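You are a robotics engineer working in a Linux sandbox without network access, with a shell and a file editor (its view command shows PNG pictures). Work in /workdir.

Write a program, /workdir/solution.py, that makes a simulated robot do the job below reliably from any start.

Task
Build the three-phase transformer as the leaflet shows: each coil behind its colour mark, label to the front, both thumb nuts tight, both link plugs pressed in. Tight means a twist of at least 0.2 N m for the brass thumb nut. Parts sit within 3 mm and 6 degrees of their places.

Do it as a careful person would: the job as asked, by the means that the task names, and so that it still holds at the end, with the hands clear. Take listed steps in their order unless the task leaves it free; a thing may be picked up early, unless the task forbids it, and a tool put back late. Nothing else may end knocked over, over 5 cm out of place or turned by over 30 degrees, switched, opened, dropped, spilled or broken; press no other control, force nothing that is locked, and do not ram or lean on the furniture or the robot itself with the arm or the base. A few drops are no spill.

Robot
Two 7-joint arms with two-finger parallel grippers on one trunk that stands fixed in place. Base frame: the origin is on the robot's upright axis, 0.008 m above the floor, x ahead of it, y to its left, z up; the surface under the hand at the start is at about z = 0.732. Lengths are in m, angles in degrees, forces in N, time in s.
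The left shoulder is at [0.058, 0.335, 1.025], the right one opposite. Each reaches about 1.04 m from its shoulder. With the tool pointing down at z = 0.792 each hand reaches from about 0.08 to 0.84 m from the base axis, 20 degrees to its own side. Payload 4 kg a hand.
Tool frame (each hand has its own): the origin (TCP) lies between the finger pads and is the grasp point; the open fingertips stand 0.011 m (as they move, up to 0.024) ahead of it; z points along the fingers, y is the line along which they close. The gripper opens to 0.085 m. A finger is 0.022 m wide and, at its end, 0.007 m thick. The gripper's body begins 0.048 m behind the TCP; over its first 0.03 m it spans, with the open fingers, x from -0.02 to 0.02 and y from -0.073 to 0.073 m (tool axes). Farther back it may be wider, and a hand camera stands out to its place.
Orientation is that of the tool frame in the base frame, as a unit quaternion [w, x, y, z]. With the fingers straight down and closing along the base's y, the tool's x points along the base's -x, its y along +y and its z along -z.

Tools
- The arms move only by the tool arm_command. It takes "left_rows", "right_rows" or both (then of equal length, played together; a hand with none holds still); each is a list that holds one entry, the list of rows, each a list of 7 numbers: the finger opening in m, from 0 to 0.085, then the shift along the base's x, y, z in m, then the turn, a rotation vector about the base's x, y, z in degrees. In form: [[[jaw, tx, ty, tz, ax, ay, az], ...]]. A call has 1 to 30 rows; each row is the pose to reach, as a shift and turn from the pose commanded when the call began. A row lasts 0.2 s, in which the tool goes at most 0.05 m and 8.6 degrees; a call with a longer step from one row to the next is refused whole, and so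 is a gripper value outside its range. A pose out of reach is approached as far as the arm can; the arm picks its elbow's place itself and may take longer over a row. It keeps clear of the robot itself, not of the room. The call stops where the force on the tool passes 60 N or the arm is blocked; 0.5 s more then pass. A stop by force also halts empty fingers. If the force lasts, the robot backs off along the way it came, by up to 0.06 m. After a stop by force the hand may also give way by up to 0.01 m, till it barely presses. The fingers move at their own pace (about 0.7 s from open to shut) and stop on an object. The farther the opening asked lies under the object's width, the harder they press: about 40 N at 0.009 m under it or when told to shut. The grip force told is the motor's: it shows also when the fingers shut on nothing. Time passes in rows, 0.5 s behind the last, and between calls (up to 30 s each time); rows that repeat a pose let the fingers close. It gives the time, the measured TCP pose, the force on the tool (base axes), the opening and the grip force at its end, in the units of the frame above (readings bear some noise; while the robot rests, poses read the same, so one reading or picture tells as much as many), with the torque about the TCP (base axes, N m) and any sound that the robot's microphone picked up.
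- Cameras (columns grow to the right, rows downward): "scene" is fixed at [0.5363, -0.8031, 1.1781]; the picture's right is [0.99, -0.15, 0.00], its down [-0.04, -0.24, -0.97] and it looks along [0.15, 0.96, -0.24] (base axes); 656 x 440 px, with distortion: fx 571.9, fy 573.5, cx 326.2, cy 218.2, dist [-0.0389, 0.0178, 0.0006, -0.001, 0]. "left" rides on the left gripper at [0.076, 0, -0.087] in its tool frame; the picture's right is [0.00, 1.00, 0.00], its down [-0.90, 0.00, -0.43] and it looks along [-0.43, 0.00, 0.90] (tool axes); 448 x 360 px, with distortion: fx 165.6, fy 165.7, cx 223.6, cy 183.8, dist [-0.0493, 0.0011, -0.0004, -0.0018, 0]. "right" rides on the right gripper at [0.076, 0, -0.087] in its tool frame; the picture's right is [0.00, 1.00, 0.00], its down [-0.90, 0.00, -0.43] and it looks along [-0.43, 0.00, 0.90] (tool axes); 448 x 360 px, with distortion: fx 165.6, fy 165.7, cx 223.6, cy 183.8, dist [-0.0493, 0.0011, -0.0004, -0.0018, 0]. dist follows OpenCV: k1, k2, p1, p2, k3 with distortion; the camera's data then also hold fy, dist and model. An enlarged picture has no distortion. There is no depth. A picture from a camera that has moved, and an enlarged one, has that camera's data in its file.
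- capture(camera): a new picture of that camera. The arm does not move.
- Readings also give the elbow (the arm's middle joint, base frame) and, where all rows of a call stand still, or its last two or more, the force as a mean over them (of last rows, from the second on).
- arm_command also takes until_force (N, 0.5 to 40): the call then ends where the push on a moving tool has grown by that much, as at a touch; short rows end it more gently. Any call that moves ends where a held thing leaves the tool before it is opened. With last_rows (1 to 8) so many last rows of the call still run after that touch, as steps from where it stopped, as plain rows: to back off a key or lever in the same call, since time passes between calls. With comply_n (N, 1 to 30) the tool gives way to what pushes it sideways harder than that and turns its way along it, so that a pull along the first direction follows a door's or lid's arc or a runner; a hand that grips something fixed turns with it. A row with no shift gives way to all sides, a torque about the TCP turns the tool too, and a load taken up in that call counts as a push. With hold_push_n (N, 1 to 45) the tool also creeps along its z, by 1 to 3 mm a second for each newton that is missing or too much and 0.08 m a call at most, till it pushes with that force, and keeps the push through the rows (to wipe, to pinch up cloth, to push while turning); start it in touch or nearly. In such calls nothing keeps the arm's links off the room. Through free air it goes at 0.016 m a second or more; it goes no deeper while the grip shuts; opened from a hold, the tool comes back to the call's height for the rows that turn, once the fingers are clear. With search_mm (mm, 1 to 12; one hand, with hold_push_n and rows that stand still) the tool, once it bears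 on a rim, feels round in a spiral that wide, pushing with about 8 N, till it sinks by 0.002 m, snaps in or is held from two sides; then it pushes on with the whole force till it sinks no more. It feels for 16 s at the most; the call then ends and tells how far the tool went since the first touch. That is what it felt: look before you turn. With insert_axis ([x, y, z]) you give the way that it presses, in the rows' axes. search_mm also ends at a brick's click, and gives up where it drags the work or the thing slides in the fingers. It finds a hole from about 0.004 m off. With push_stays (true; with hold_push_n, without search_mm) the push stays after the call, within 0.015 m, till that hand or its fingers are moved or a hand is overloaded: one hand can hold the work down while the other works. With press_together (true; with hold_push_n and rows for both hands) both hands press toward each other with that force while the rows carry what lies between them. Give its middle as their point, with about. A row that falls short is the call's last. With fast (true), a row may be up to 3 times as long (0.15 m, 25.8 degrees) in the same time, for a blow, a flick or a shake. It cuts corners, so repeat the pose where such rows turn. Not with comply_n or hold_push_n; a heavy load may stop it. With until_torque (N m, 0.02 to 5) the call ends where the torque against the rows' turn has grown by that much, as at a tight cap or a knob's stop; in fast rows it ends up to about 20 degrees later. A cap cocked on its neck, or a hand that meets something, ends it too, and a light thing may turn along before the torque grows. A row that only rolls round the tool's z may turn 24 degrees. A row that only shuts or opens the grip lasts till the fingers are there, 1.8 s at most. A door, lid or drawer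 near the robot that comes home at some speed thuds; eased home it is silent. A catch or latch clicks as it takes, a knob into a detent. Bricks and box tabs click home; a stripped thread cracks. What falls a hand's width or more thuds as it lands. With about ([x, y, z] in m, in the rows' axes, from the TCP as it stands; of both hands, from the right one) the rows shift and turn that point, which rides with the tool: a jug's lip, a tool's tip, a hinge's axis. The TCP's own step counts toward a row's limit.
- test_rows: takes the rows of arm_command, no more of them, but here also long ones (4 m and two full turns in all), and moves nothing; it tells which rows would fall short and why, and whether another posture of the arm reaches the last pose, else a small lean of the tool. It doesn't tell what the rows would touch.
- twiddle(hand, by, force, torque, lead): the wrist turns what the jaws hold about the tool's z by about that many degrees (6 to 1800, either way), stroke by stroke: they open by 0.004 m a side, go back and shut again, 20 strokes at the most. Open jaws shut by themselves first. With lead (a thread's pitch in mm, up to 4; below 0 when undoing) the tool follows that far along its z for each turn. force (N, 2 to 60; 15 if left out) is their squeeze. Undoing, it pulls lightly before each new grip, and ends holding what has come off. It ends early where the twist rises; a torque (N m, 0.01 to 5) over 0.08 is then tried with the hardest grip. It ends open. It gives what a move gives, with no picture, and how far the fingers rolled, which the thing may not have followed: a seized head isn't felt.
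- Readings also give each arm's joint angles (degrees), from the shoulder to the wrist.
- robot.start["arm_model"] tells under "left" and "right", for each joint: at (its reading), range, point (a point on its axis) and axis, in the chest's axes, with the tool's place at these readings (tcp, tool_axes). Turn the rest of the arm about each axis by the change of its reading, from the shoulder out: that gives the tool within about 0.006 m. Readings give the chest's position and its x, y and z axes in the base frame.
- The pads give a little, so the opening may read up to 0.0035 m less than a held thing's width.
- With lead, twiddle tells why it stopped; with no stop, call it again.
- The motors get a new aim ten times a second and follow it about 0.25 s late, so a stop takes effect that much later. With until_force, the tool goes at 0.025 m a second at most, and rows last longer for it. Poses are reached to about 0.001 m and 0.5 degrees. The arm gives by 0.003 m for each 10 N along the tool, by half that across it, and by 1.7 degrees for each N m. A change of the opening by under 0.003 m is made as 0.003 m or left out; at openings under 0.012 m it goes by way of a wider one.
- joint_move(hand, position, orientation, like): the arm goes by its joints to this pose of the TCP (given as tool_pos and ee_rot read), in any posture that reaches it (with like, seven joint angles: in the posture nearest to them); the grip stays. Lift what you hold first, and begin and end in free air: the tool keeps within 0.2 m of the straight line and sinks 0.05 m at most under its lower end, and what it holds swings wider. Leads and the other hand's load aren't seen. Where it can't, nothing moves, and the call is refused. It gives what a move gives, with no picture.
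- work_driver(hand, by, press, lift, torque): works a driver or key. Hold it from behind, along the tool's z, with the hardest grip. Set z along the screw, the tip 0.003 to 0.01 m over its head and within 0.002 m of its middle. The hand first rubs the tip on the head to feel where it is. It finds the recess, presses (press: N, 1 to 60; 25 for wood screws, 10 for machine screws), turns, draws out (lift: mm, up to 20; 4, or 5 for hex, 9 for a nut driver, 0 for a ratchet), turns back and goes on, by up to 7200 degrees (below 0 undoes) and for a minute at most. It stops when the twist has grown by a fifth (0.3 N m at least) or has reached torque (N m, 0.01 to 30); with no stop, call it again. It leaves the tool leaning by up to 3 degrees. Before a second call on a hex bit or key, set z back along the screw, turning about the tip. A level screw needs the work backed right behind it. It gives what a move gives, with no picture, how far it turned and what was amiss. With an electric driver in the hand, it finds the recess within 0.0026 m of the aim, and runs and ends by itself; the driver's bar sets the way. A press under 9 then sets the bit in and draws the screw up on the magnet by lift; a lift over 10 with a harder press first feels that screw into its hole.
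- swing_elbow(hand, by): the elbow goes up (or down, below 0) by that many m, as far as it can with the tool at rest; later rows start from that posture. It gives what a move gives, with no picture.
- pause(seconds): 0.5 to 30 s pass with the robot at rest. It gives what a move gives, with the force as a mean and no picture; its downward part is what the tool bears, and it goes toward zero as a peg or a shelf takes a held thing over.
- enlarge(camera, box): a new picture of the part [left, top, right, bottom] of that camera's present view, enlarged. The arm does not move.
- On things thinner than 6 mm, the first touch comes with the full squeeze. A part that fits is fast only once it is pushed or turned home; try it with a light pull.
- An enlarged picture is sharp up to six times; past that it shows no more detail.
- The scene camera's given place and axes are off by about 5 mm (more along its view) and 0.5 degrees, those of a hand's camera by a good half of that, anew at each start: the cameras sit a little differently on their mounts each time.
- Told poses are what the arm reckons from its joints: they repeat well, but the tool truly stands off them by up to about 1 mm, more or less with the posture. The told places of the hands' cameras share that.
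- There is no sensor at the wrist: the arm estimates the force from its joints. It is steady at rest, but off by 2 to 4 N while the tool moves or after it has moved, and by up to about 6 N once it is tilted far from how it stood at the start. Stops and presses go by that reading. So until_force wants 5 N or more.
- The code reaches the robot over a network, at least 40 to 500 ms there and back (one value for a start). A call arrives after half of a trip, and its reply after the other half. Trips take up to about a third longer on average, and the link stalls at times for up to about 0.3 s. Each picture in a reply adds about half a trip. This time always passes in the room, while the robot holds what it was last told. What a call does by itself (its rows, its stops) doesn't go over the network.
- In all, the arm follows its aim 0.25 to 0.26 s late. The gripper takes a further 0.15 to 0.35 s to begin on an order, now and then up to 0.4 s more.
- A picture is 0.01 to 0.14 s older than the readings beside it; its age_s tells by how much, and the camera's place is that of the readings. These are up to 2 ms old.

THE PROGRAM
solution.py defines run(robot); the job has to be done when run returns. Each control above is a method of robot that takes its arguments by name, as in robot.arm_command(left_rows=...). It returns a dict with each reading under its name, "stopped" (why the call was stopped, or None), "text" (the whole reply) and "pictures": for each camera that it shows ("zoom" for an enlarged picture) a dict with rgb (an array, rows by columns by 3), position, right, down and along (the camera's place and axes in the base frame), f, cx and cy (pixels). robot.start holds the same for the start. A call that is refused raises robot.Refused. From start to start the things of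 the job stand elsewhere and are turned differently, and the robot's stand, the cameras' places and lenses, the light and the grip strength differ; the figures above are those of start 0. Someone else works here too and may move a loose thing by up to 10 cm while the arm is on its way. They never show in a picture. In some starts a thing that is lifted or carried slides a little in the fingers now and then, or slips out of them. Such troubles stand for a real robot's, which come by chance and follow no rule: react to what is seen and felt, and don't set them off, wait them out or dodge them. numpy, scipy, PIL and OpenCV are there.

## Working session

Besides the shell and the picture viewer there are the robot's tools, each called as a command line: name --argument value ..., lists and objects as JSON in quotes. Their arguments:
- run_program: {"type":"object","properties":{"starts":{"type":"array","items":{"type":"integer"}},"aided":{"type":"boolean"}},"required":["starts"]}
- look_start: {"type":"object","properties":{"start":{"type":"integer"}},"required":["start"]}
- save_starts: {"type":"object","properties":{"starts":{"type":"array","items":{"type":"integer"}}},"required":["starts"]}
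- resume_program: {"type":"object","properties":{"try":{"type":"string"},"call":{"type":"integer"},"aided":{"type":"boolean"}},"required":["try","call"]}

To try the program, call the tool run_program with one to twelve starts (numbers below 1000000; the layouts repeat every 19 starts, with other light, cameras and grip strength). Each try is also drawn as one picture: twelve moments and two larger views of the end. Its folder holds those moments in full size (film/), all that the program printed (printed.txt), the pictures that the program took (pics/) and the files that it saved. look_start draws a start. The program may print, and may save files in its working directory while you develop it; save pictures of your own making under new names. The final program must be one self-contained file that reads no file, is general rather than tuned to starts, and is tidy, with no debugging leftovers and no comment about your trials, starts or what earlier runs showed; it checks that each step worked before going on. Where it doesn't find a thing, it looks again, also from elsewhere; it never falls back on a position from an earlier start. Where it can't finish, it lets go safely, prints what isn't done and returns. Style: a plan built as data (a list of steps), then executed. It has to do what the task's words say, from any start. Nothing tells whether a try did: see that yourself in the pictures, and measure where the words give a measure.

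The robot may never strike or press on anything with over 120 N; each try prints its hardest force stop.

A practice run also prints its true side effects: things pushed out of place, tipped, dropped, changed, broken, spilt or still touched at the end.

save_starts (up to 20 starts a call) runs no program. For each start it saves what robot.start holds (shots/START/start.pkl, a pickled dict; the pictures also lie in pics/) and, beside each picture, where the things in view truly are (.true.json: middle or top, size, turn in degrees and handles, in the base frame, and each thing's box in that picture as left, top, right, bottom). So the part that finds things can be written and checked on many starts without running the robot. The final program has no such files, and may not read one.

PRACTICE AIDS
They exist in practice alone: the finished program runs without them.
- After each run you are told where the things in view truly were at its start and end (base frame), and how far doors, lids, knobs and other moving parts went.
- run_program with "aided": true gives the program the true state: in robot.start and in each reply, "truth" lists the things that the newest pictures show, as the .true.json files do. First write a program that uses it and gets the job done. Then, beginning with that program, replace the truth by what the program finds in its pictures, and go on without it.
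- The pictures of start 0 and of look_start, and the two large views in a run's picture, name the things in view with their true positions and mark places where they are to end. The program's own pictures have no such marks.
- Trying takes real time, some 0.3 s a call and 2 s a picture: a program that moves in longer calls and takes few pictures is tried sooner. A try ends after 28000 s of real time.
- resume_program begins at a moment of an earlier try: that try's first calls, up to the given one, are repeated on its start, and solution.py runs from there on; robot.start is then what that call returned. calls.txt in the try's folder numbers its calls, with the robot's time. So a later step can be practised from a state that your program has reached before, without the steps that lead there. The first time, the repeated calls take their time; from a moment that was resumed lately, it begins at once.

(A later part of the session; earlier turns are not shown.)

```bash
cd /workdir && ls && wc -l src/* && cat src/00* src/10* src/30*
```

```text
bf.py
br.py
build.py
dev.py
dims.py
dims_base.py
dims_f.py
dims_nut.py
dims_parts.py
dims_plug.py
dist.py
drop.py
ed.py
lay.py
lg.sh
mk.sh
mont.py
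off.py
pics
pp.sh
rg.sh
runs
sb.sh
sec.sh
sheet.py
shots
solution.py
src
src_v1
start0
t1.py
t10.py
t11.py
t2.py
t3.py
t4.py
t5.py
t6.py
t7.py
t8.py
t9.py
t_torque.py
tmp
tq.py
tri.py
xlib.py
   16 src/00_head.py
  105 src/10_geometry.py
  193 src/20_shapes.py
  182 src/30_arm.py
  350 src/40_sight.py
  178 src/45_parts.py
   36 src/50_hand.py
  268 src/60_bench.py
  288 src/70_worker.py
  195 src/80_plan.py
 1811 total
"""Builds the three-phase transformer kit.

The hand cameras find the base and the parts by fitting their shapes to enlarged pictures.
make_plan lists the leaflet's steps; run carries them out, and each step checks its own result.
"""

import copy
import dataclasses
import functools
import itertools

import cv2
import numpy as np
from numpy.linalg import inv, norm
from scipy.optimize import least_squares
from scipy.spatial.transform import Rotation
# ---------------------------------------------------------------------------
# Geometry. A pose is a 4 x 4 matrix; lengths are in metres, angles in degrees.
# ---------------------------------------------------------------------------

MM = 0.001
UP = np.array([0.0, 0.0, 1.0])
CUBE = np.array(list(itertools.product((-1.0, 1.0), repeat=3)))


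def pose(position=(0, 0, 0), axes=np.eye(3)):
    result = np.eye(4)
    result[:3, :3], result[:3, 3] = axes, position
    return result


def turn(axis, angle):
    return pose(axes=Rotation.from_euler(axis, angle, degrees=True).as_matrix())


def shift(x=0.0, y=0.0, z=0.0):
    return pose((x, y, z))


def apply(frame, points):
    return np.asarray(points) @ frame[:3, :3].T + frame[:3, 3]


def nudged(frame, step):
    """The pose shifted by step[:3] and turned in place by the rotation vector step[3:] (rad)."""
    return pose(frame[:3, 3] + step[:3], Rotation.from_rotvec(step[3:]).as_matrix() @ frame[:3, :3])


def step_between(first, second):
    spin = Rotation.from_matrix(second[:3, :3] @ first[:3, :3].T).as_rotvec()
    return np.r_[second[:3, 3] - first[:3, 3], spin]


def apart(first, second):
    """Distance and angle between two poses."""
    step = step_between(first, second)
    return norm(step[:3]), np.degrees(norm(step[3:]))


def wrap(angle):
    return (angle + 180.0) % 360.0 - 180.0


def heading(vector):
    return np.degrees(np.arctan2(vector[1], vector[0]))


def tilt(frame):
    return np.degrees(np.arccos(np.clip(frame[2, 2], -1, 1)))


def swing(source, target):
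    """The shortest rotation vector that takes one unit vector to another."""
    axis = np.cross(source, target)
    return axis / max(norm(axis), 1e-12) * np.arctan2(norm(axis), np.dot(source, target))


def box(x, y, z):
    """A box from its three ranges in mm, as (pose of its middle, half sizes)."""
    ranges = np.array([x, y, z], float) * MM
    return pose(ranges.mean(1)), np.abs(ranges[:, 1] - ranges[:, 0]) / 2


def placed(frame, boxes):
    return [(frame @ middle, half) for middle, half in boxes]


def corners(boxes):
    return np.vstack([apply(middle, CUBE * half) for middle, half in boxes])


def skin(boxes, spacing):
    """Points spread over the faces of boxes."""
    result = []
    for middle, half in boxes:
        ticks = [np.linspace(-1, 1, int(np.ceil(2 * size / spacing)) + 1) for size in half]
        grid = np.stack(np.meshgrid(*ticks), -1).reshape(-1, 3)
        result.append(apply(middle, grid[np.abs(grid).max(1) == 1] * half))
    return np.vstack(result)


def clearance(points, boxes):
    """Each point's distance from the nearest box (below 0 inside it)."""
    result = np.ones(len(points))
    for middle, half in boxes:
        over = np.abs((points - middle[:3, 3]) @ middle[:3, :3]) - half
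        result = np.minimum(result, norm(np.maximum(over, 0), axis=1) + np.minimum(over.max(1), 0))
    return result


def hidden(eye, points, boxes, margin=0.0):
    """Which points have a box, grown by the margin, between them and the eye."""
    result = np.zeros(len(points), bool)
    for middle, half in boxes:
        origin = (eye - middle[:3, 3]) @ middle[:3, :3]
        rays = (points - eye) @ middle[:3, :3] + 1e-12
        size = np.maximum(half + margin, 0)
        first, second = (-size - origin) / rays, (size - origin) / rays
        enter, leave = np.minimum(first, second).max(1), np.maximum(first, second).min(1)
        result |= (enter < leave) & (enter < 1) & (leave > 0)
    return result
# ---------------------------------------------------------------------------
# The arm
# ---------------------------------------------------------------------------

OPEN = 0.085
POINTING_DOWN = turn("x", 180)
PAD_BOXES, FINGER_BOXES = 4, 10


class Setback(Exception):
    """A step went wrong in a way that a new attempt may mend."""


def fingertip(opening):
    """How far the fingertips stand ahead of the TCP at this opening."""
    return np.sqrt(0.0572 ** 2 - (opening / 2 - 0.0051) ** 2) - 0.0326


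def gripper(opening):
    """The hand as boxes in the tool frame; the pads come first, then fingers and palm."""
    gap, tip = opening / 2 / MM, fingertip(opening) / MM

    def link(side, start, end, breadth):
        start, end = np.array([0, side * start[0], start[1]]), np.array([0, side * end[0], end[1]])
        frame = pose((start + end) / 2 * MM) @ turn("x", heading((end - start)[1:]))
        return frame, np.array([breadth, norm(end - start) / 2 + 6, 6.5]) * MM

    boxes = [box((-11, 11), (side * gap, side * (gap + 6.5)), (tip - 38, tip)) for side in SIDES]
    boxes += [box((-8.5, 8.5), (side * (gap + 6), side * (gap + 13)), (tip - 44, tip - 6)) for side in SIDES]
    boxes += [link(side, (gap + 7, tip - 45), (13, -77), 19) for side in SIDES]
    boxes += [link(side, (gap + 24, tip - 50), (56 + np.sqrt(gap), tip - 87 - gap / 4), 14.5) for side in SIDES]
    return boxes + [
        box((-15, 15), (-26, 26), (-70, -47)),
        box((-15, 15), (-56, 56), (-100, -66)),
        box((-38, 38), (-38, 38), (-140, -100)),
        box((-46, 46), (-46, 46), (-340, -140)),
        box((-54, -30), (-17, 17), (-118, -82)),
        box((38, 77), (-46, 46), (-162, -137)),
        box((62, 98), (-14, 14), (-115, -81)),
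    ]


def lean_and_yaw(frame):
    """A tool pose's lean from straight down (rotation vector) and the heading of its x axis."""
    lean = swing(-UP, frame[:3, 2])
    return lean, heading(Rotation.from_rotvec(-lean).apply(frame[:3, 0]))


def tool_pose(position, yaw, lean=np.zeros(3)):
    return pose(position, Rotation.from_rotvec(lean).as_matrix()) @ turn("z", yaw) @ POINTING_DOWN


class Arm:
    """One arm: its readings, what it can reach, and moves to absolute poses."""

    def __init__(self, robot, side):
        self.robot, self.side, self.reading = robot, side, robot.start
        model = robot.start["arm_model"][side]
        joints = np.array(model["point"])
        self.shoulder = joints[1] + robot.start["chest position"]
        self.outward = np.sign(self.shoulder[1])
        self.upper_arm = norm(joints[3] - joints[1])
        self.forearm = norm(joints[5] - joints[3])
        self.length = norm(model["tcp"] - joints[5])
        self.roll_sign = -np.sign(model["axis"][6] @ (model["tcp"] - joints[5]))
        self.aim, self.jaw, self.heard = self.pose, OPEN, ""

    def read(self, name):
        return np.array(self.reading[f"{self.side}_{name}"])

    @property
    def pose(self):
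        w, x, y, z = self.read("ee_rot")
        return pose(self.read("tool_pos"), Rotation.from_quat([x, y, z, w]).as_matrix())

    @property
    def force(self):
        return self.read("contact_force")

    @property
    def opening(self):
        return max(float(self.read("grip_width")), 0.0)

    def bearing(self, point):
        return heading(point - self.shoulder)

    def reaches(self, frames, spare=0.008):
        """Whether a tool pose, or each of many, suits elbow and wrist and is clear of the waiting arm."""
        span = frames[..., :3, 3] - self.length * frames[..., :3, 2] - self.shoulder
        length = norm(span, axis=-1, keepdims=True)
        along = span / length
        above = UP - along * along[..., 2:]
        above /= norm(above, axis=-1, keepdims=True)
        cosine = (length ** 2 + self.forearm ** 2 - self.upper_arm ** 2) / (2 * length * self.forearm)
        forearm = cosine * along - np.sqrt(np.maximum(1 - cosine ** 2, 0)) * above
        return ((length[..., 0] > 0.26 + spare) & (length[..., 0] < self.upper_arm + self.forearm - spare)
                & (self.outward * frames[..., 1, 3] > -0.22)
                & ((forearm * frames[..., :3, 2]).sum(-1) > np.cos(np.radians(112))))

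    def within_reach(self, frame, pivot=None):
        """The pose, leant about the pivot just enough for the arm to reach it."""
        pivot = frame[:3, 3] if pivot is None else pivot
        hinge = pose(pivot) @ turn("z", self.bearing(pivot))
        for angle in sorted(range(-60, 40, 2), key=abs):
            leant = hinge @ turn("y", angle) @ inv(hinge) @ frame
            if self.reaches(leant):
                return leant
        return frame

    def route(self, stops, pace):
        """Row poses through the stops; the tool rolls the way that the wrist has room for."""
        joints = self.read("joint angles")
        roll, here, rows = self.roll_sign * (joints[4] + joints[6]), self.aim, []
        for stop in stops:
            (lean, yaw), (next_lean, next_yaw) = lean_and_yaw(here), lean_and_yaw(stop)
            start, end = here[:3, 3], stop[:3, 3]
            yaw = self.bearing(start) + roll + wrap(yaw - self.bearing(start) - roll)
            roll = yaw + wrap(next_yaw - yaw) - self.bearing(end)
            if abs(roll) > 185 and abs(wrap(next_yaw - yaw)) > 20:
                roll = wrap(roll)
            spin = self.bearing(end) + roll - yaw
            sweep = abs(spin) + np.degrees(norm(next_lean - lean))
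            count = int(max(norm(end - start) / pace, sweep / 8)) + 1
            for part in np.arange(1, count + 1) / count:
                rows.append(tool_pose(start + part * (end - start), yaw + part * spin,
                                      lean + part * (next_lean - lean)))
            here = stop
        return rows

    def rows(self, frames):
        steps = [step_between(self.aim, frame) for frame in frames]
        rows = [np.r_[self.jaw, step[:3], np.degrees(step[3:])].tolist() for step in steps]
        return {f"{self.side}_rows": [rows]}

    def play(self, frames, **options):
        """Runs row poses; returns why they ended early, or None."""
        for first in range(0, len(frames), 21):
            batch = frames[first:first + 21]
            self.reading = self.robot.arm_command(**self.rows(batch), **options)
            self.heard += str(self.reading.get("heard", ""))
            short = "".join(str(why) for name, why in self.reading.items() if "out of reach" in name)
            if self.reading["stopped"] or short:
                self.aim = self.pose
                return self.reading["stopped"] or f"out of reach: {short}"
            self.aim = batch[-1]
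        return None

    def move(self, *stops, pace=0.04, **options):
        """Moves through free air and comes to rest."""
        frames = self.route(stops, pace)
        stopped = self.play(frames + frames[-1:], **options)
        if stopped:
            raise Setback(f"a move ended early ({stopped})")
        distance, angle = apart(self.aim, self.pose)
        trust = 1.0 if distance > 1.2 * MM or angle > 0.5 else 0.4
        self.aim = nudged(self.aim, trust * step_between(self.aim, self.pose))

    def feel(self, goal, force, pace=0.004):
        """Moves toward the goal until the push has grown by this force; returns why it stopped."""
        return self.play(self.route([goal], pace), until_force=force)

    def sink(self, goal, force):
        """Pushes down toward the goal with this force; returns how far above it the tool ends."""
        self.feel(shift(z=-(3 + force / 2) * MM) @ goal, force)
        return self.pose[2, 3] - goal[2, 3]

    def grope(self):
        """Feels round for the hole under what the fingers hold."""
        self.play([self.aim] * 2, hold_push_n=9, search_mm=3, insert_axis=[0, 0, -1])
        self.aim = self.pose

    def twiddle(self, turns, **options):
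        """Screws what lies between the fingers down, or up; returns why it stopped, or None."""
        way = 1 if turns > 0 else -1
        self.reading = self.robot.twiddle(hand=self.side, by=way * max(360 * abs(turns), 10), lead=way * PITCH,
                                          **options)
        self.aim, self.jaw = self.pose, self.opening
        return self.reading["stopped"]

    def grip(self, opening):
        self.jaw = float(np.clip(opening, 0, OPEN))
        self.play([self.aim] * 3)
```

```bash
cd /workdir && cat src/45* src/50*
```

```text
# ---------------------------------------------------------------------------
# The loose parts: how they can lie, how they can be held and how they are found
# ---------------------------------------------------------------------------

UPRIGHT, HALF_TURN, UPSIDE_DOWN = np.eye(4), turn("z", 180), turn("x", 180)
ON_FACE = [turn("x", 90), turn("x", -90)]
ON_END = [turn("y", 90), turn("y", -90)]
FINGER_GAP = 5 * MM


@dataclasses.dataclass
class Faces:
    """Two opposite faces that the pads can hold, in mm and degrees."""

    heading: float      # of the line from one face to the other
    width: float        # between them
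    breadth: float
    heights: tuple
    aside: float = 5    # how far off their middle the pads may hold


@dataclasses.dataclass(eq=False)
class Kind:
    """What all parts of one kind share."""

    name: str
    shape: Shape
    colours: tuple      # what gives it away from afar
    footprint: tuple    # length and width from above, in m
    least_match: float  # the match of colours and edges that counts as seeing it
    rests: list         # the ways it can lie on the mat
    alike: list         # turns that leave it the same
    similar: list       # moves that leave its outline nearly the same
    faces: list
    count: int = 1
    perches: list = dataclasses.field(default_factory=list)     # ways it may be found but isn't set down

    def grasps(self):
        """All ways to hold it: the tool's poses in the part's frame, the widths and the flaws."""
        found = [grasp for faces in self.faces for grasp in grasps_on(self.shape, faces)]
        return [np.array(column) for column in zip(*found)]


def grasps_on(shape, faces):
    """Grasps on a pair of faces; a small or off-centre patch under the pads is a flaw."""
    width, (low, high) = faces.width * MM, faces.heights
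    centre = shift(z=(low + high) / 2 * MM) @ turn("z", faces.heading - 90)
    x, z = np.meshgrid(np.arange(-10.5, 11), -np.arange(0.5, 36))
    pad = np.c_[x.ravel(), 0 * x.ravel(), z.ravel()] * MM
    surface, hand = skin(shape.solids[:3], 8 * MM), gripper(width)
    links, body = hand[PAD_BOXES:FINGER_BOXES - 2], hand[FINGER_BOXES - 2:]
    spacing, asides = max(min(high - low, faces.breadth) / 7, 2), (0, -faces.aside, faces.aside)
    for pitch, bite, aside in itertools.product(np.arange(-180, 180, 7.5), range(-2, 6), asides):
        tips = turn("y", pitch) @ POINTING_DOWN @ shift(aside * MM, 0, bite * spacing * MM)
        points = apply(tips, pad) / MM
        patch = points[(np.abs(points[:, 0]) < faces.breadth / 2) & (np.abs(points[:, 2]) < (high - low) / 2)]
        if len(patch) < 55:
            continue
        flaw = 150 / len(patch) + norm(patch.mean(0)) / (1.5 * spacing + 3) + abs(aside) / 15
        for side in (UPRIGHT, HALF_TURN):
            hold = centre @ tips @ shift(z=-fingertip(width)) @ side
            held = apply(inv(hold), surface)
            if clearance(held, body).min() > 8 * MM and clearance(held, links).min() > 0:
                yield hold, width, flaw


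def flipped(height):
    return shift(z=2 * height * MM) @ UPSIDE_DOWN


def coil_kind(colour):
    turns = [turn("z", angle) @ way for angle in range(0, 360, 90) for way in (UPRIGHT, flipped(26.2))]
    return Kind(f"{colour} coil", coil_shape(colour), (colour, "iron", "orange"), (0.052, 0.052), 1.0,
                [UPRIGHT, UPSIDE_DOWN] + ON_FACE + ON_END, [UPRIGHT], turns[1:],
                [Faces(way, 52, 48, (0, 52)) for way in (0, 90)])


COILS = {colour: coil_kind(colour) for colour in LIMB_X}
IRON_YOKE = Kind("iron yoke", YOKE, ("iron",), (0.148, 0.024), 1.3, [UPRIGHT],
                 [UPRIGHT, HALF_TURN], [], [Faces(90, 24, 148, (1, 23))])
CLAMP_BAR = Kind("clamp bar", BAR, ("blue",), (0.21, 0.028), 1.0, [UPRIGHT, UPSIDE_DOWN] + ON_FACE,
                 [UPRIGHT, HALF_TURN], [flipped(7.5)], [Faces(90, 33, 148, (0, 15))])
THUMB_NUT = Kind("thumb nut", NUT, ("brass",), (0.024, 0.024), 1.12, [UPRIGHT, UPSIDE_DOWN] + ON_FACE,
                 [turn("z", way) for way in range(0, 180, 15)], [flipped(10.5)],
                 [Faces(0, 26, 12, (5, 16), aside=7)], count=2, perches=[turn("x", 45)])
LINK_PLUG = Kind("link plug", PLUG, ("orange",), (0.018, 0.018), 1.42, ON_FACE + ON_END + [UPSIDE_DOWN],
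                 [UPRIGHT, HALF_TURN], [flipped(23)],
                 [Faces(0, 31, 11, (12, 34)), Faces(90, 13, 28, (12, 34))], count=2, perches=[UPRIGHT])
PLUG_HOLDER = Kind("plug holder", HOLDER, ("holder",), (0.084, 0.046), 1.0, [UPRIGHT], [UPRIGHT], [], [])


def resting(shape, spot, way):
    """The shape's pose when it lies this way with its middle over the spot."""
    frame = way @ shift(*-shape.middle)
    return spot @ shift(z=-apply(frame, shape.corners)[:, 2].min()) @ frame


def levelled(shape, frame, level):
    """The pose with its most upright axis made quite upright, and on the mat if it nearly is."""
    axis = max((side * frame[:3, k] for k in range(3) for side in SIDES), key=lambda axis: axis[2])
    frame = nudged(frame @ shift(*shape.middle), np.r_[0, 0, 0, swing(axis, UP)]) @ shift(*-shape.middle)
    gap = apply(frame, shape.corners)[:, 2].min() - level
    return shift(z=-gap) @ frame if gap < 4.5 * MM else frame


def refine(views, shape, guess, slack, blockers):
    """An edge fit, with the sum of its colour match and its edge match."""
    starts = [search_edges(views, shape, guess @ turn("z", phase), slack, blockers) for phase in shape.phases]
    frame, edges = best_fit(fit_edges(views, shape, start, slack / 2, blockers, (0.8, 0.5, 0.5)) for start in starts)
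    if len(shape.phases) > 1:
        frame = frame @ turn("z", heading(guess[:3, 0] @ frame[:3, :3]))
    return frame, edges + colour_fit(views, shape, frame)


def follow(views, shape, guess, slack, blockers):
    """The pose of a part that is at or near the guess, and how well it matches."""
    def merit(fit):
        stray = norm(inv(slack) @ step_between(guess @ shift(*shape.middle), fit[0] @ shift(*shape.middle)))
        return fit[1] - 0.6 * colour_fit(views, shape, fit[0]) - min(0.02 * stray, 0.15)

    starts = [guess] + climb(views, shape, [guess] * 6, 2 * slack, 2)
    fits = [refine(views, shape, start, slack, blockers) for start in starts]
    for spread in (2, 1):
        fits.append(refine(views, shape, max(fits, key=merit)[0], spread * slack, blockers))
    return max(fits, key=merit)


def settle(views, kind, guesses, level, blockers):
    """The best fit from these guesses; it counts against a pose if it floats or is sunk into something."""
    def weighed(frame, match):
        points = apply(frame, kind.shape.edges[:, :3])
        gap = np.minimum(points[:, 2] - level, clearance(points, blockers)).min() / MM
        return frame, match - 0.15 * ramp(gap, 2.5, 4.5) - 0.5 * ramp(-gap, 2.5, 4.5)

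    fit = best_fit(weighed(*refine(views, kind.shape, guess, leeway(3, 4), blockers)) for guess in guesses)
    if fit[1] < kind.least_match - 0.6:
        return fit
    guesses = [fit[0] @ move for move in [UPRIGHT] + kind.similar]
    fit = best_fit([fit] + [weighed(*refine(views, kind.shape, guess, leeway(3, 4), blockers)) for guess in guesses])
    slack = leeway((2, 2, 0.3), (0.02, 0.02, 3))
    flat = weighed(*follow(views, kind.shape, levelled(kind.shape, fit[0], level), slack, blockers))
    return flat if flat[1] > fit[1] - 0.1 else fit


def recognise(views, kind, spot, level, blockers):
    """The best pose of a part near the spot, and how well it matches."""
    shape, slender, guesses = kind.shape, kind.footprint[0] > 2 * kind.footprint[1], []
    wide = leeway(np.array([1, 1, 0.7]) * (3 + 80 * shape.radius), 9)
    slack = leeway((10, 4, 2), (1, 1, 3), spot) if slender else wide
    for way in kind.rests + kind.perches:
        frames = [resting(shape, spot, turn("z", yaw) @ way) for yaw in range(0, 360, 180 if slender else 20)]
        guesses += climb(views, shape, frames, slack, 2)
    guesses.sort(key=lambda guess: -colour_fit(views, shape, guess))
    return settle(views, kind, guesses[:8], level, blockers)


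def candidates(views, chart, kind, known, count):
    """Spots where a part of this kind may lie, each with its merit."""
    height = 1.3 * kind.shape.middle[2]
    image = chart.draw(views, kind.colours, height, known)
    if len(kind.colours) > 2:
        own = np.maximum(chart.draw(views, kind.colours[:1], height, known) + 0.8, 0)
        image = (image + 1) * ramp(cv2.blur(own, (45, 45)), 0, 0.025) - 1
    return chart.spots(image, *kind.footprint, count)


def recognise_base(views, chart):
    """The base's pose from its yellow and red marks, or None."""
    marks = [[spot[:3, 3] for _, spot in chart.spots(chart.draw(views, [colour], 14 * MM), 0.041, 0.02, 8)]
             for colour in ("yellow", "red")]
    guesses = [pose((left + right) / 2) @ turn("z", heading(right - left)) @ shift(y=18 * MM)
               for left, right in itertools.product(*marks) if abs(norm(right - left) - 0.124) < 0.025]
    if not guesses:
        return None
    guess = climb(views, BASE, guesses, leeway(6, (0, 0, 3)))[0]
    frame, edges = fit_edges(views, BASE, guess, leeway(4, (0.01, 0.01, 2)), [], reaches=(4, 3))
    return frame if edges > 0.15 else None
class Hand(Arm):
    """An arm together with the camera that rides on it."""

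    def __init__(self, robot, side):
        super().__init__(robot, side)
        self.lens = robot.start["pictures"][side]
        self.mount, self.sightings = inv(self.pose) @ camera_pose(self.lens), 1
        self.correction, self.tint, self.calibrated = np.eye(4), MAT_TINT, False

    def snap(self, window):
        reply = self.robot.enlarge(camera=self.side, box=[int(edge) for edge in window])
        picture = reply["pictures"]["zoom"]
        self.sightings += 1
        drift = step_between(self.mount, inv(self.pose) @ camera_pose(picture))
        self.mount = nudged(self.mount, drift / self.sightings)
        return View(self, picture, self.opening)

    def look(self, points, margin):
        """An enlarged picture of these points and the margin around them."""
        local = apply(inv(self.pose @ self.mount @ self.correction), np.atleast_2d(points))
        scale = self.lens["f"] / np.maximum(local[:, 2:], 0.02)
        size, centre = np.array(self.lens["rgb"].shape[1::-1]), (self.lens["cx"], self.lens["cy"])
        low = np.clip(((local[:, :2] - margin) * scale).min(0) + centre, 0, size)
        high = np.clip(((local[:, :2] + margin) * scale).max(0) + centre, 0, size)
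        half = size / 2 * np.clip(((high - low) / size).max(), 1 / 6, 0.9)
        middle = np.clip((low + high) / 2, half, size - half)
        return self.snap(np.r_[middle - half, middle + half])

    def above(self, point, height, aside=0.0, roll=0.0):
        """The tool pose that puts the camera this high over a point."""
        eye = self.mount[:3, 3]
        frame = tool_pose(point + height * UP, self.bearing(point) + roll) @ shift(-eye[0], aside, -eye[2])
        return self.within_reach(frame, point)

    def holds(self, width):
        return abs(self.opening - width + 1.5 * MM) < 3.5 * MM and self.read("grip_force") > 8
```

```bash
cd /workdir && cat src/60*
```

```text
# ---------------------------------------------------------------------------
# The bench as an obstacle, and the choice of grasps
# ---------------------------------------------------------------------------

SMALL, TALL = 0.055, 0.27
STANDOFF, SHOVE = 0.06, 0.04


@dataclasses.dataclass(eq=False)
class Part:
    kind: Kind
    frame: np.ndarray
    fitted: bool = False

    @property
    def solids(self):
        return placed(self.frame, self.kind.shape.solids)

    @property
    def middle(self):
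        return apply(self.frame, self.kind.shape.middle)


class Relief:
    """Heights over the bench as an image, to tell how deep points dip into things."""

    def __init__(self, origin, cell, heights):
        self.to_image, self.cell, self.heights, self.grown = inv(origin), cell, heights, {}

    def support(self, points, radius):
        """The height at these points of what is broad enough for a disc of this radius."""
        broad = cv2.morphologyEx(self.heights, cv2.MORPH_OPEN, round_kernel(radius / self.cell))
        return sample(broad, apply(self.to_image, points)[..., :2] / self.cell)

    def dip(self, frames, points, spread):
        """For each pose of the points: how far the lowest is under the relief, widened by the spread."""
        if spread not in self.grown:
            self.grown[spread] = cv2.dilate(self.heights, round_kernel(spread / self.cell))
        if not len(frames):
            return np.zeros(0)
        frames = np.float32(self.to_image @ frames)
        local = np.float32(points) @ frames[:, :3, :3].transpose(0, 2, 1) + frames[:, None, :3, 3]
        heights = cv2.remap(self.grown[spread], local[..., :2] / np.float32(self.cell), None, cv2.INTER_NEAREST)
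        return (heights - local[..., 2]).max(1)


class Bench:
    """The base, the parts recognised so far, and how high everything else may be."""

    def __init__(self, base):
        self.base, self.level, self.parts = base, base[2, 3], []
        flat = pose(base[:3, 3]) @ turn("z", heading(base[:3, 0]))
        self.chart = Chart(flat, (-0.64, 0.5), (-0.4, 0.44))
        self.origin = pose(self.chart.points[0, 0], flat[:3, :3])
        self.clutter = np.full(self.chart.points.shape[:2], SMALL, np.float32)

    def solids_of_parts(self, but=None):
        return [solid for part in self.parts if part is not but for solid in part.solids]

    def solids(self, but=None):
        return placed(self.base, BASE.solids + STUDS) + self.solids_of_parts(but)

    def parts_of(self, kind):
        return [part for part in self.parts if part.kind is kind]

    def bare(self, view):
        """Where a view shows the mat, a yellow line on it or a known thing."""
        mat, yellow = (view.looks_like(colour) > -0.4 for colour in ("mat", "yellow"))
        kernel = round_kernel(10.5 * MM * view.focus / (view.camera[2, 3] - self.level))
        thin = cv2.morphologyEx(np.uint8(~mat), cv2.MORPH_OPEN, kernel) == 0
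        bare = (mat | yellow & thin) & view.unblocked | view.cover(self.solids(), 3 * MM)
        return cv2.morphologyEx(np.uint8(bare), cv2.MORPH_CLOSE, np.ones((3, 3)))

    def note(self, views, least):
        """Where enough views show the bench, lowers the clutter to the level that is seen against the mat."""
        masks = [self.bare(view) for view in views]
        shown = sum(sample(np.float32(view.unblocked), view.project(self.chart.points)) > 0.99 for view in views)
        chosen = shown >= least
        self.clutter[chosen] = SMALL
        for height in np.arange(0, SMALL, 5 * MM):
            points = self.chart.points[chosen] + height * UP
            free = np.zeros_like(chosen)
            for view, mask in zip(views, masks):
                pixels = view.project(points)
                columns, rows = np.clip(np.round(pixels), 0, view.size - 1).astype(int).T
                free[chosen] |= view.shows(pixels) & (mask[rows, columns] > 0)
            self.clutter[free] = height
            chosen &= ~free

    def reliefs(self, but=None):
        """Two reliefs: of the known things, and of the clutter, where wide things count as tall."""
        known = np.zeros(2 * np.array(self.clutter.shape), np.float32)
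        hulls = [apply(inv(self.origin), corners([solid])) for solid in self.solids(but)]
        for hull in sorted(hulls, key=lambda hull: hull[:, 2].max()):
            cv2.fillConvexPoly(known, cv2.convexHull(np.round(hull[:, :2] / MM).astype(np.int32)), hull[:, 2].max())
        inside = cv2.distanceTransform(np.uint8(self.clutter > SMALL - MM), cv2.DIST_L2, 3) * Chart.CELL
        clutter = np.minimum(cv2.medianBlur(self.clutter, 3) + 2 * inside, TALL)
        return Relief(self.origin, MM, known), Relief(self.origin, Chart.CELL, clutter)

    def chart_round(self, point, reach):
        """A chart that lies on the mat and on the known things round a point."""
        chart = Chart(shift(*point[:2], self.level), (-reach, reach), (-reach, reach))
        chart.points[..., 2] += self.reliefs()[0].support(chart.points, 0.01)
        return chart

    def likely_places(self, views, kind, vacated):
        """Where far views hint at a part of this kind: first on the mat, then on the base."""
        crowded = Relief(self.origin, Chart.CELL, cv2.blur(np.float32(self.clutter > 0), (70, 70)))

        def doubt(candidate):
            merit, spot = candidate
            return crowded.support(spot[None, :3, 3], 0)[0] + apart(spot, self.base)[0] - merit

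        on_mat = sorted(candidates(views, self.chart, kind, self.solids() + vacated, 20), key=doubt)[:5]
        on_base = candidates(views, self.chart_round(self.base[:3, 3], 0.13), kind, [], 4)
        return [[apply(spot, kind.shape.middle * UP) for _, spot in spots] for spots in (on_mat, on_base)]

    def discern(self, views, chart, kind):
        """A part of this kind that the views show on the chart and that isn't known yet, or None."""
        known, twins, spots = self.solids(), self.parts_of(kind), []
        views = [view.without([solid for twin in twins for solid in twin.solids]) for view in views]
        for _, spot in candidates(views, chart, kind, known, 2) + candidates(views, chart, kind, [], 2 * kind.count):
            if all(apart(spot, other)[0] > 4 * MM for other in spots):
                spots.append(spot)
        fits = [recognise(views, kind, spot, self.level, known) for spot in spots]
        fits = [(Part(kind, frame), match) for frame, match in fits if match > kind.least_match]
        fits = [fit for fit in fits if all(norm(fit[0].middle - twin.middle) > 0.01 for twin in twins)]
        return best_fit(fits)[0] if fits else None

    def free_spot(self, part, hand):
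        """The roomiest place on the mat that the hand reaches with ease."""
        known, clutter = self.reliefs(part)
        empty = (known.heights[::2, ::2] == 0) & (clutter.heights == 0)
        room = cv2.distanceTransform(np.uint8(empty), cv2.DIST_L2, 3) * Chart.CELL
        points = self.chart.points[..., :2]
        stretch = np.maximum(norm(points - hand.shoulder[:2], axis=-1) - 0.45, 0)
        merit = np.minimum(room, 0.13) - 0.3 * stretch - 0.05 * norm(points - self.base[:2, 3], axis=-1)
        return pose(self.chart.points[np.unravel_index(merit.argmax(), merit.shape)], self.origin[:3, :3])


@functools.lru_cache
def hand_skin(width, gap=FINGER_GAP):
    """Points on a hand that opens round this width, each set with the least and the ample room for it."""
    shut, wide = gripper(width), gripper(min(width + 2 * gap, OPEN))
    return [(skin(shut[:2] + wide[:PAD_BOXES], 5 * MM), 1 * MM, 4 * MM),
            (skin(wide[PAD_BOXES:], 16 * MM), 6 * MM, 15 * MM)]


def has_room(hand, tool, width, known):
    """Whether the hand can be at this pose and open there."""
    return hand.reaches(tool, 0) and all(known.dip(tool[None], points, 0) < 0 for points, _, _ in hand_skin(width))


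def squared(hold, intended):
    """A grasp as it is once the pads have turned and pushed the part's faces to themselves."""
    across = intended[:3, 1]
    return nudged(hold, np.r_[across * (across @ (intended - hold)[:3, 3]), swing(hold[:3, 1], across)])


def efforts(hand, kind, frame, rise, reliefs):
    """How awkward each grasp is with the part at this pose and that much above it; inf where it can't be."""
    holds, widths, flaws = kind.grasps
    known, clutter = reliefs
    tools = frame @ holds
    lean = np.degrees(np.arccos(np.clip(-tools[:, 2, 2], -1, 1)))
    outward = tools[:, :2, 0] @ turn("z", hand.bearing(frame[:3, 3]))[:2, 0]
    costs = flaws / 2 + lean / 40 + (lean / 45) ** 2 + 0.1 * (1 - outward) ** 2
    costs[(lean > 61) | ~hand.reaches(tools) | ~hand.reaches(shift(z=rise) @ tools)] = np.inf
    for width in np.unique(widths):
        for points, least, ample in hand_skin(width):
            chosen = np.flatnonzero(np.isfinite(costs) & (widths == width))
            blocked = known.dip(tools[chosen], points, least) > -1.5 * least
            costs[chosen[blocked]], chosen = np.inf, chosen[~blocked]
            costs[chosen] += known.dip(tools[chosen], points, ample) > 0
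            costs[chosen] += clutter.dip(tools[chosen], points, ample) > 0
            costs[chosen] += np.maximum(clutter.dip(tools[chosen], points, least), 0) / (1.5 * MM)
    return costs


def misgivings(tools, mishaps):
    """A surcharge for tool poses that are like those of failed picks, or close along the same line."""
    total = 0
    for tool in mishaps:
        total += 1.5 * (norm((tools - tool)[:, :3] * (1, 1, 1, 20), axis=(1, 2)) < 0.5)
        total += 2 * ((norm(tools[:, :3, 3] - tool[:3, 3], axis=1) < 0.04) & (abs(tools[:, :3, 1] @ tool[:3, 1]) > 0.9))
    return total


class Station:
    """A place for a part, given as poses with surcharges: each grasp's least effort there, for each hand."""

    def __init__(self, hands, kind, choices, rise, reliefs):
        self.frames = [frame for frame, _ in choices]
        table = np.array([[efforts(hand, kind, frame, rise, reliefs) + extra for hand in hands]
                          for frame, extra in choices])
        self.choice, self.costs = table.argmin(0), table.min(0)
        self.costs[1:] += 4


@dataclasses.dataclass
class Leg:
    """One pick and put: the hand and its grasp, and the part's pose at both ends."""

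    hand: Hand
    hold: np.ndarray
    width: float
    start: np.ndarray
    end: np.ndarray
    last: bool


def plan_leg(hands, bench, part, step, mishaps):
    """The first leg of the easiest way to the step's seat, with the part set down between legs, or None."""
    kind, reliefs, regrasp = part.kind, bench.reliefs(part), 2.0
    holds, widths, _ = kind.grasps
    hinge = pose(part.middle) @ turn("z", heading(part.middle))
    lies = [(part.frame @ way, misgivings(part.frame @ way @ holds, mishaps)) for way in kind.alike]
    tipped = [(hinge @ turn("y", -angle) @ inv(hinge) @ frame, 0.6 * angle + extra)
              for angle in (0, 4, 8, 12, 16) for frame, extra in lies]
    start = Station(hands, kind, tipped, STANDOFF, reliefs)
    blind = [2 * np.maximum((way @ holds)[:, 1, 0] + 0.5, 0) for way in kind.alike]
    seats = [(bench.base @ step.seat @ way, extra) for way, extra in zip(kind.alike, blind)]
    goal = Station(hands, kind, seats, step.entry, reliefs)

    def between(first, second):
        return (first.costs + second.costs).min()

    target = goal
    if between(start, goal) > start.costs.min() + goal.costs.min() + regrasp:
        spot = shift(z=2.5 * MM) @ bench.free_spot(part, hands[0])
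        stops = [Station(hands, kind, [(resting(kind.shape, spot, turn("z", yaw) @ way), index / 4)], STANDOFF, reliefs)
                 for index, way in enumerate(kind.rests) for yaw in range(0, 360, 30)]
        links = np.array([[between(first, second) for second in stops] for first in stops]) + regrasp
        remaining = np.array([between(stop, goal) for stop in stops]) + regrasp
        for _ in range(3):
            remaining = np.minimum(remaining, (links + remaining).min(1))
        totals = remaining + [between(start, stop) for stop in stops]
        if totals.min() < between(start, goal):
            target = stops[totals.argmin()]
    if not np.isfinite(between(start, target)):
        return None
    best = np.unravel_index((start.costs + target.costs).argmin(), start.costs.shape)
    return Leg(hands[best[0]], holds[best[1]], widths[best[1]],
               start.frames[start.choice[best]], target.frames[target.choice[best]], target is goal)


def plan_shove(hand, bench, part, mishaps):
    """The tool's first and last pose for pushing a part with shut fingers to where there is more room."""
    known, clutter = bench.reliefs(part)
    body, shoves = skin(part.solids, 4 * MM), []
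    heights = np.linspace(body[:, 2].min() + 3 * MM, body[:, 2].max() - 4 * MM, 4)
    for yaw, (roll, half), height in itertools.product(range(0, 360, 15), ((0, 11), (90, 13)), heights):
        way = turn("z", yaw)[:3, 0]
        slides = np.array([pose(length * way) for length in np.linspace(0, SHOVE, 10)])
        tips = part.middle + (((body - part.middle) @ way).min() - (half + 3) * MM) * way
        first = tool_pose((*tips[:2], height + fingertip(0)), yaw + roll)
        tools = np.array([hand.within_reach(slide @ first) for slide in slides])
        scrapes = known.dip(slides, body, 0)
        if (not hand.reaches(tools).all() or scrapes.max() > max(scrapes[0], 0) + 2 * MM
                or any(known.dip(tools, points, least).max() > -least for points, least, _ in hand_skin(0, 0))):
            continue
        cost = sum(relief.dip(slides[-1:], body, spread)[0] for relief in (known, clutter) for spread in (0.012, 0.024))
        cost += 5 * sum(max(clutter.dip(tools, points, least).max(), 0) for points, least, _ in hand_skin(0, 0))
        cost += height + 0.02 * sum(apart(tools[0], tool)[0] < 0.01 for tool in mishaps)
        shoves.append((cost, tools[0], tools[-1]))
    if not shoves:
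        raise Setback(f"there is no way to take the {part.kind.name}")
    return min(shoves, key=lambda shove: shove[0])[1:]
```

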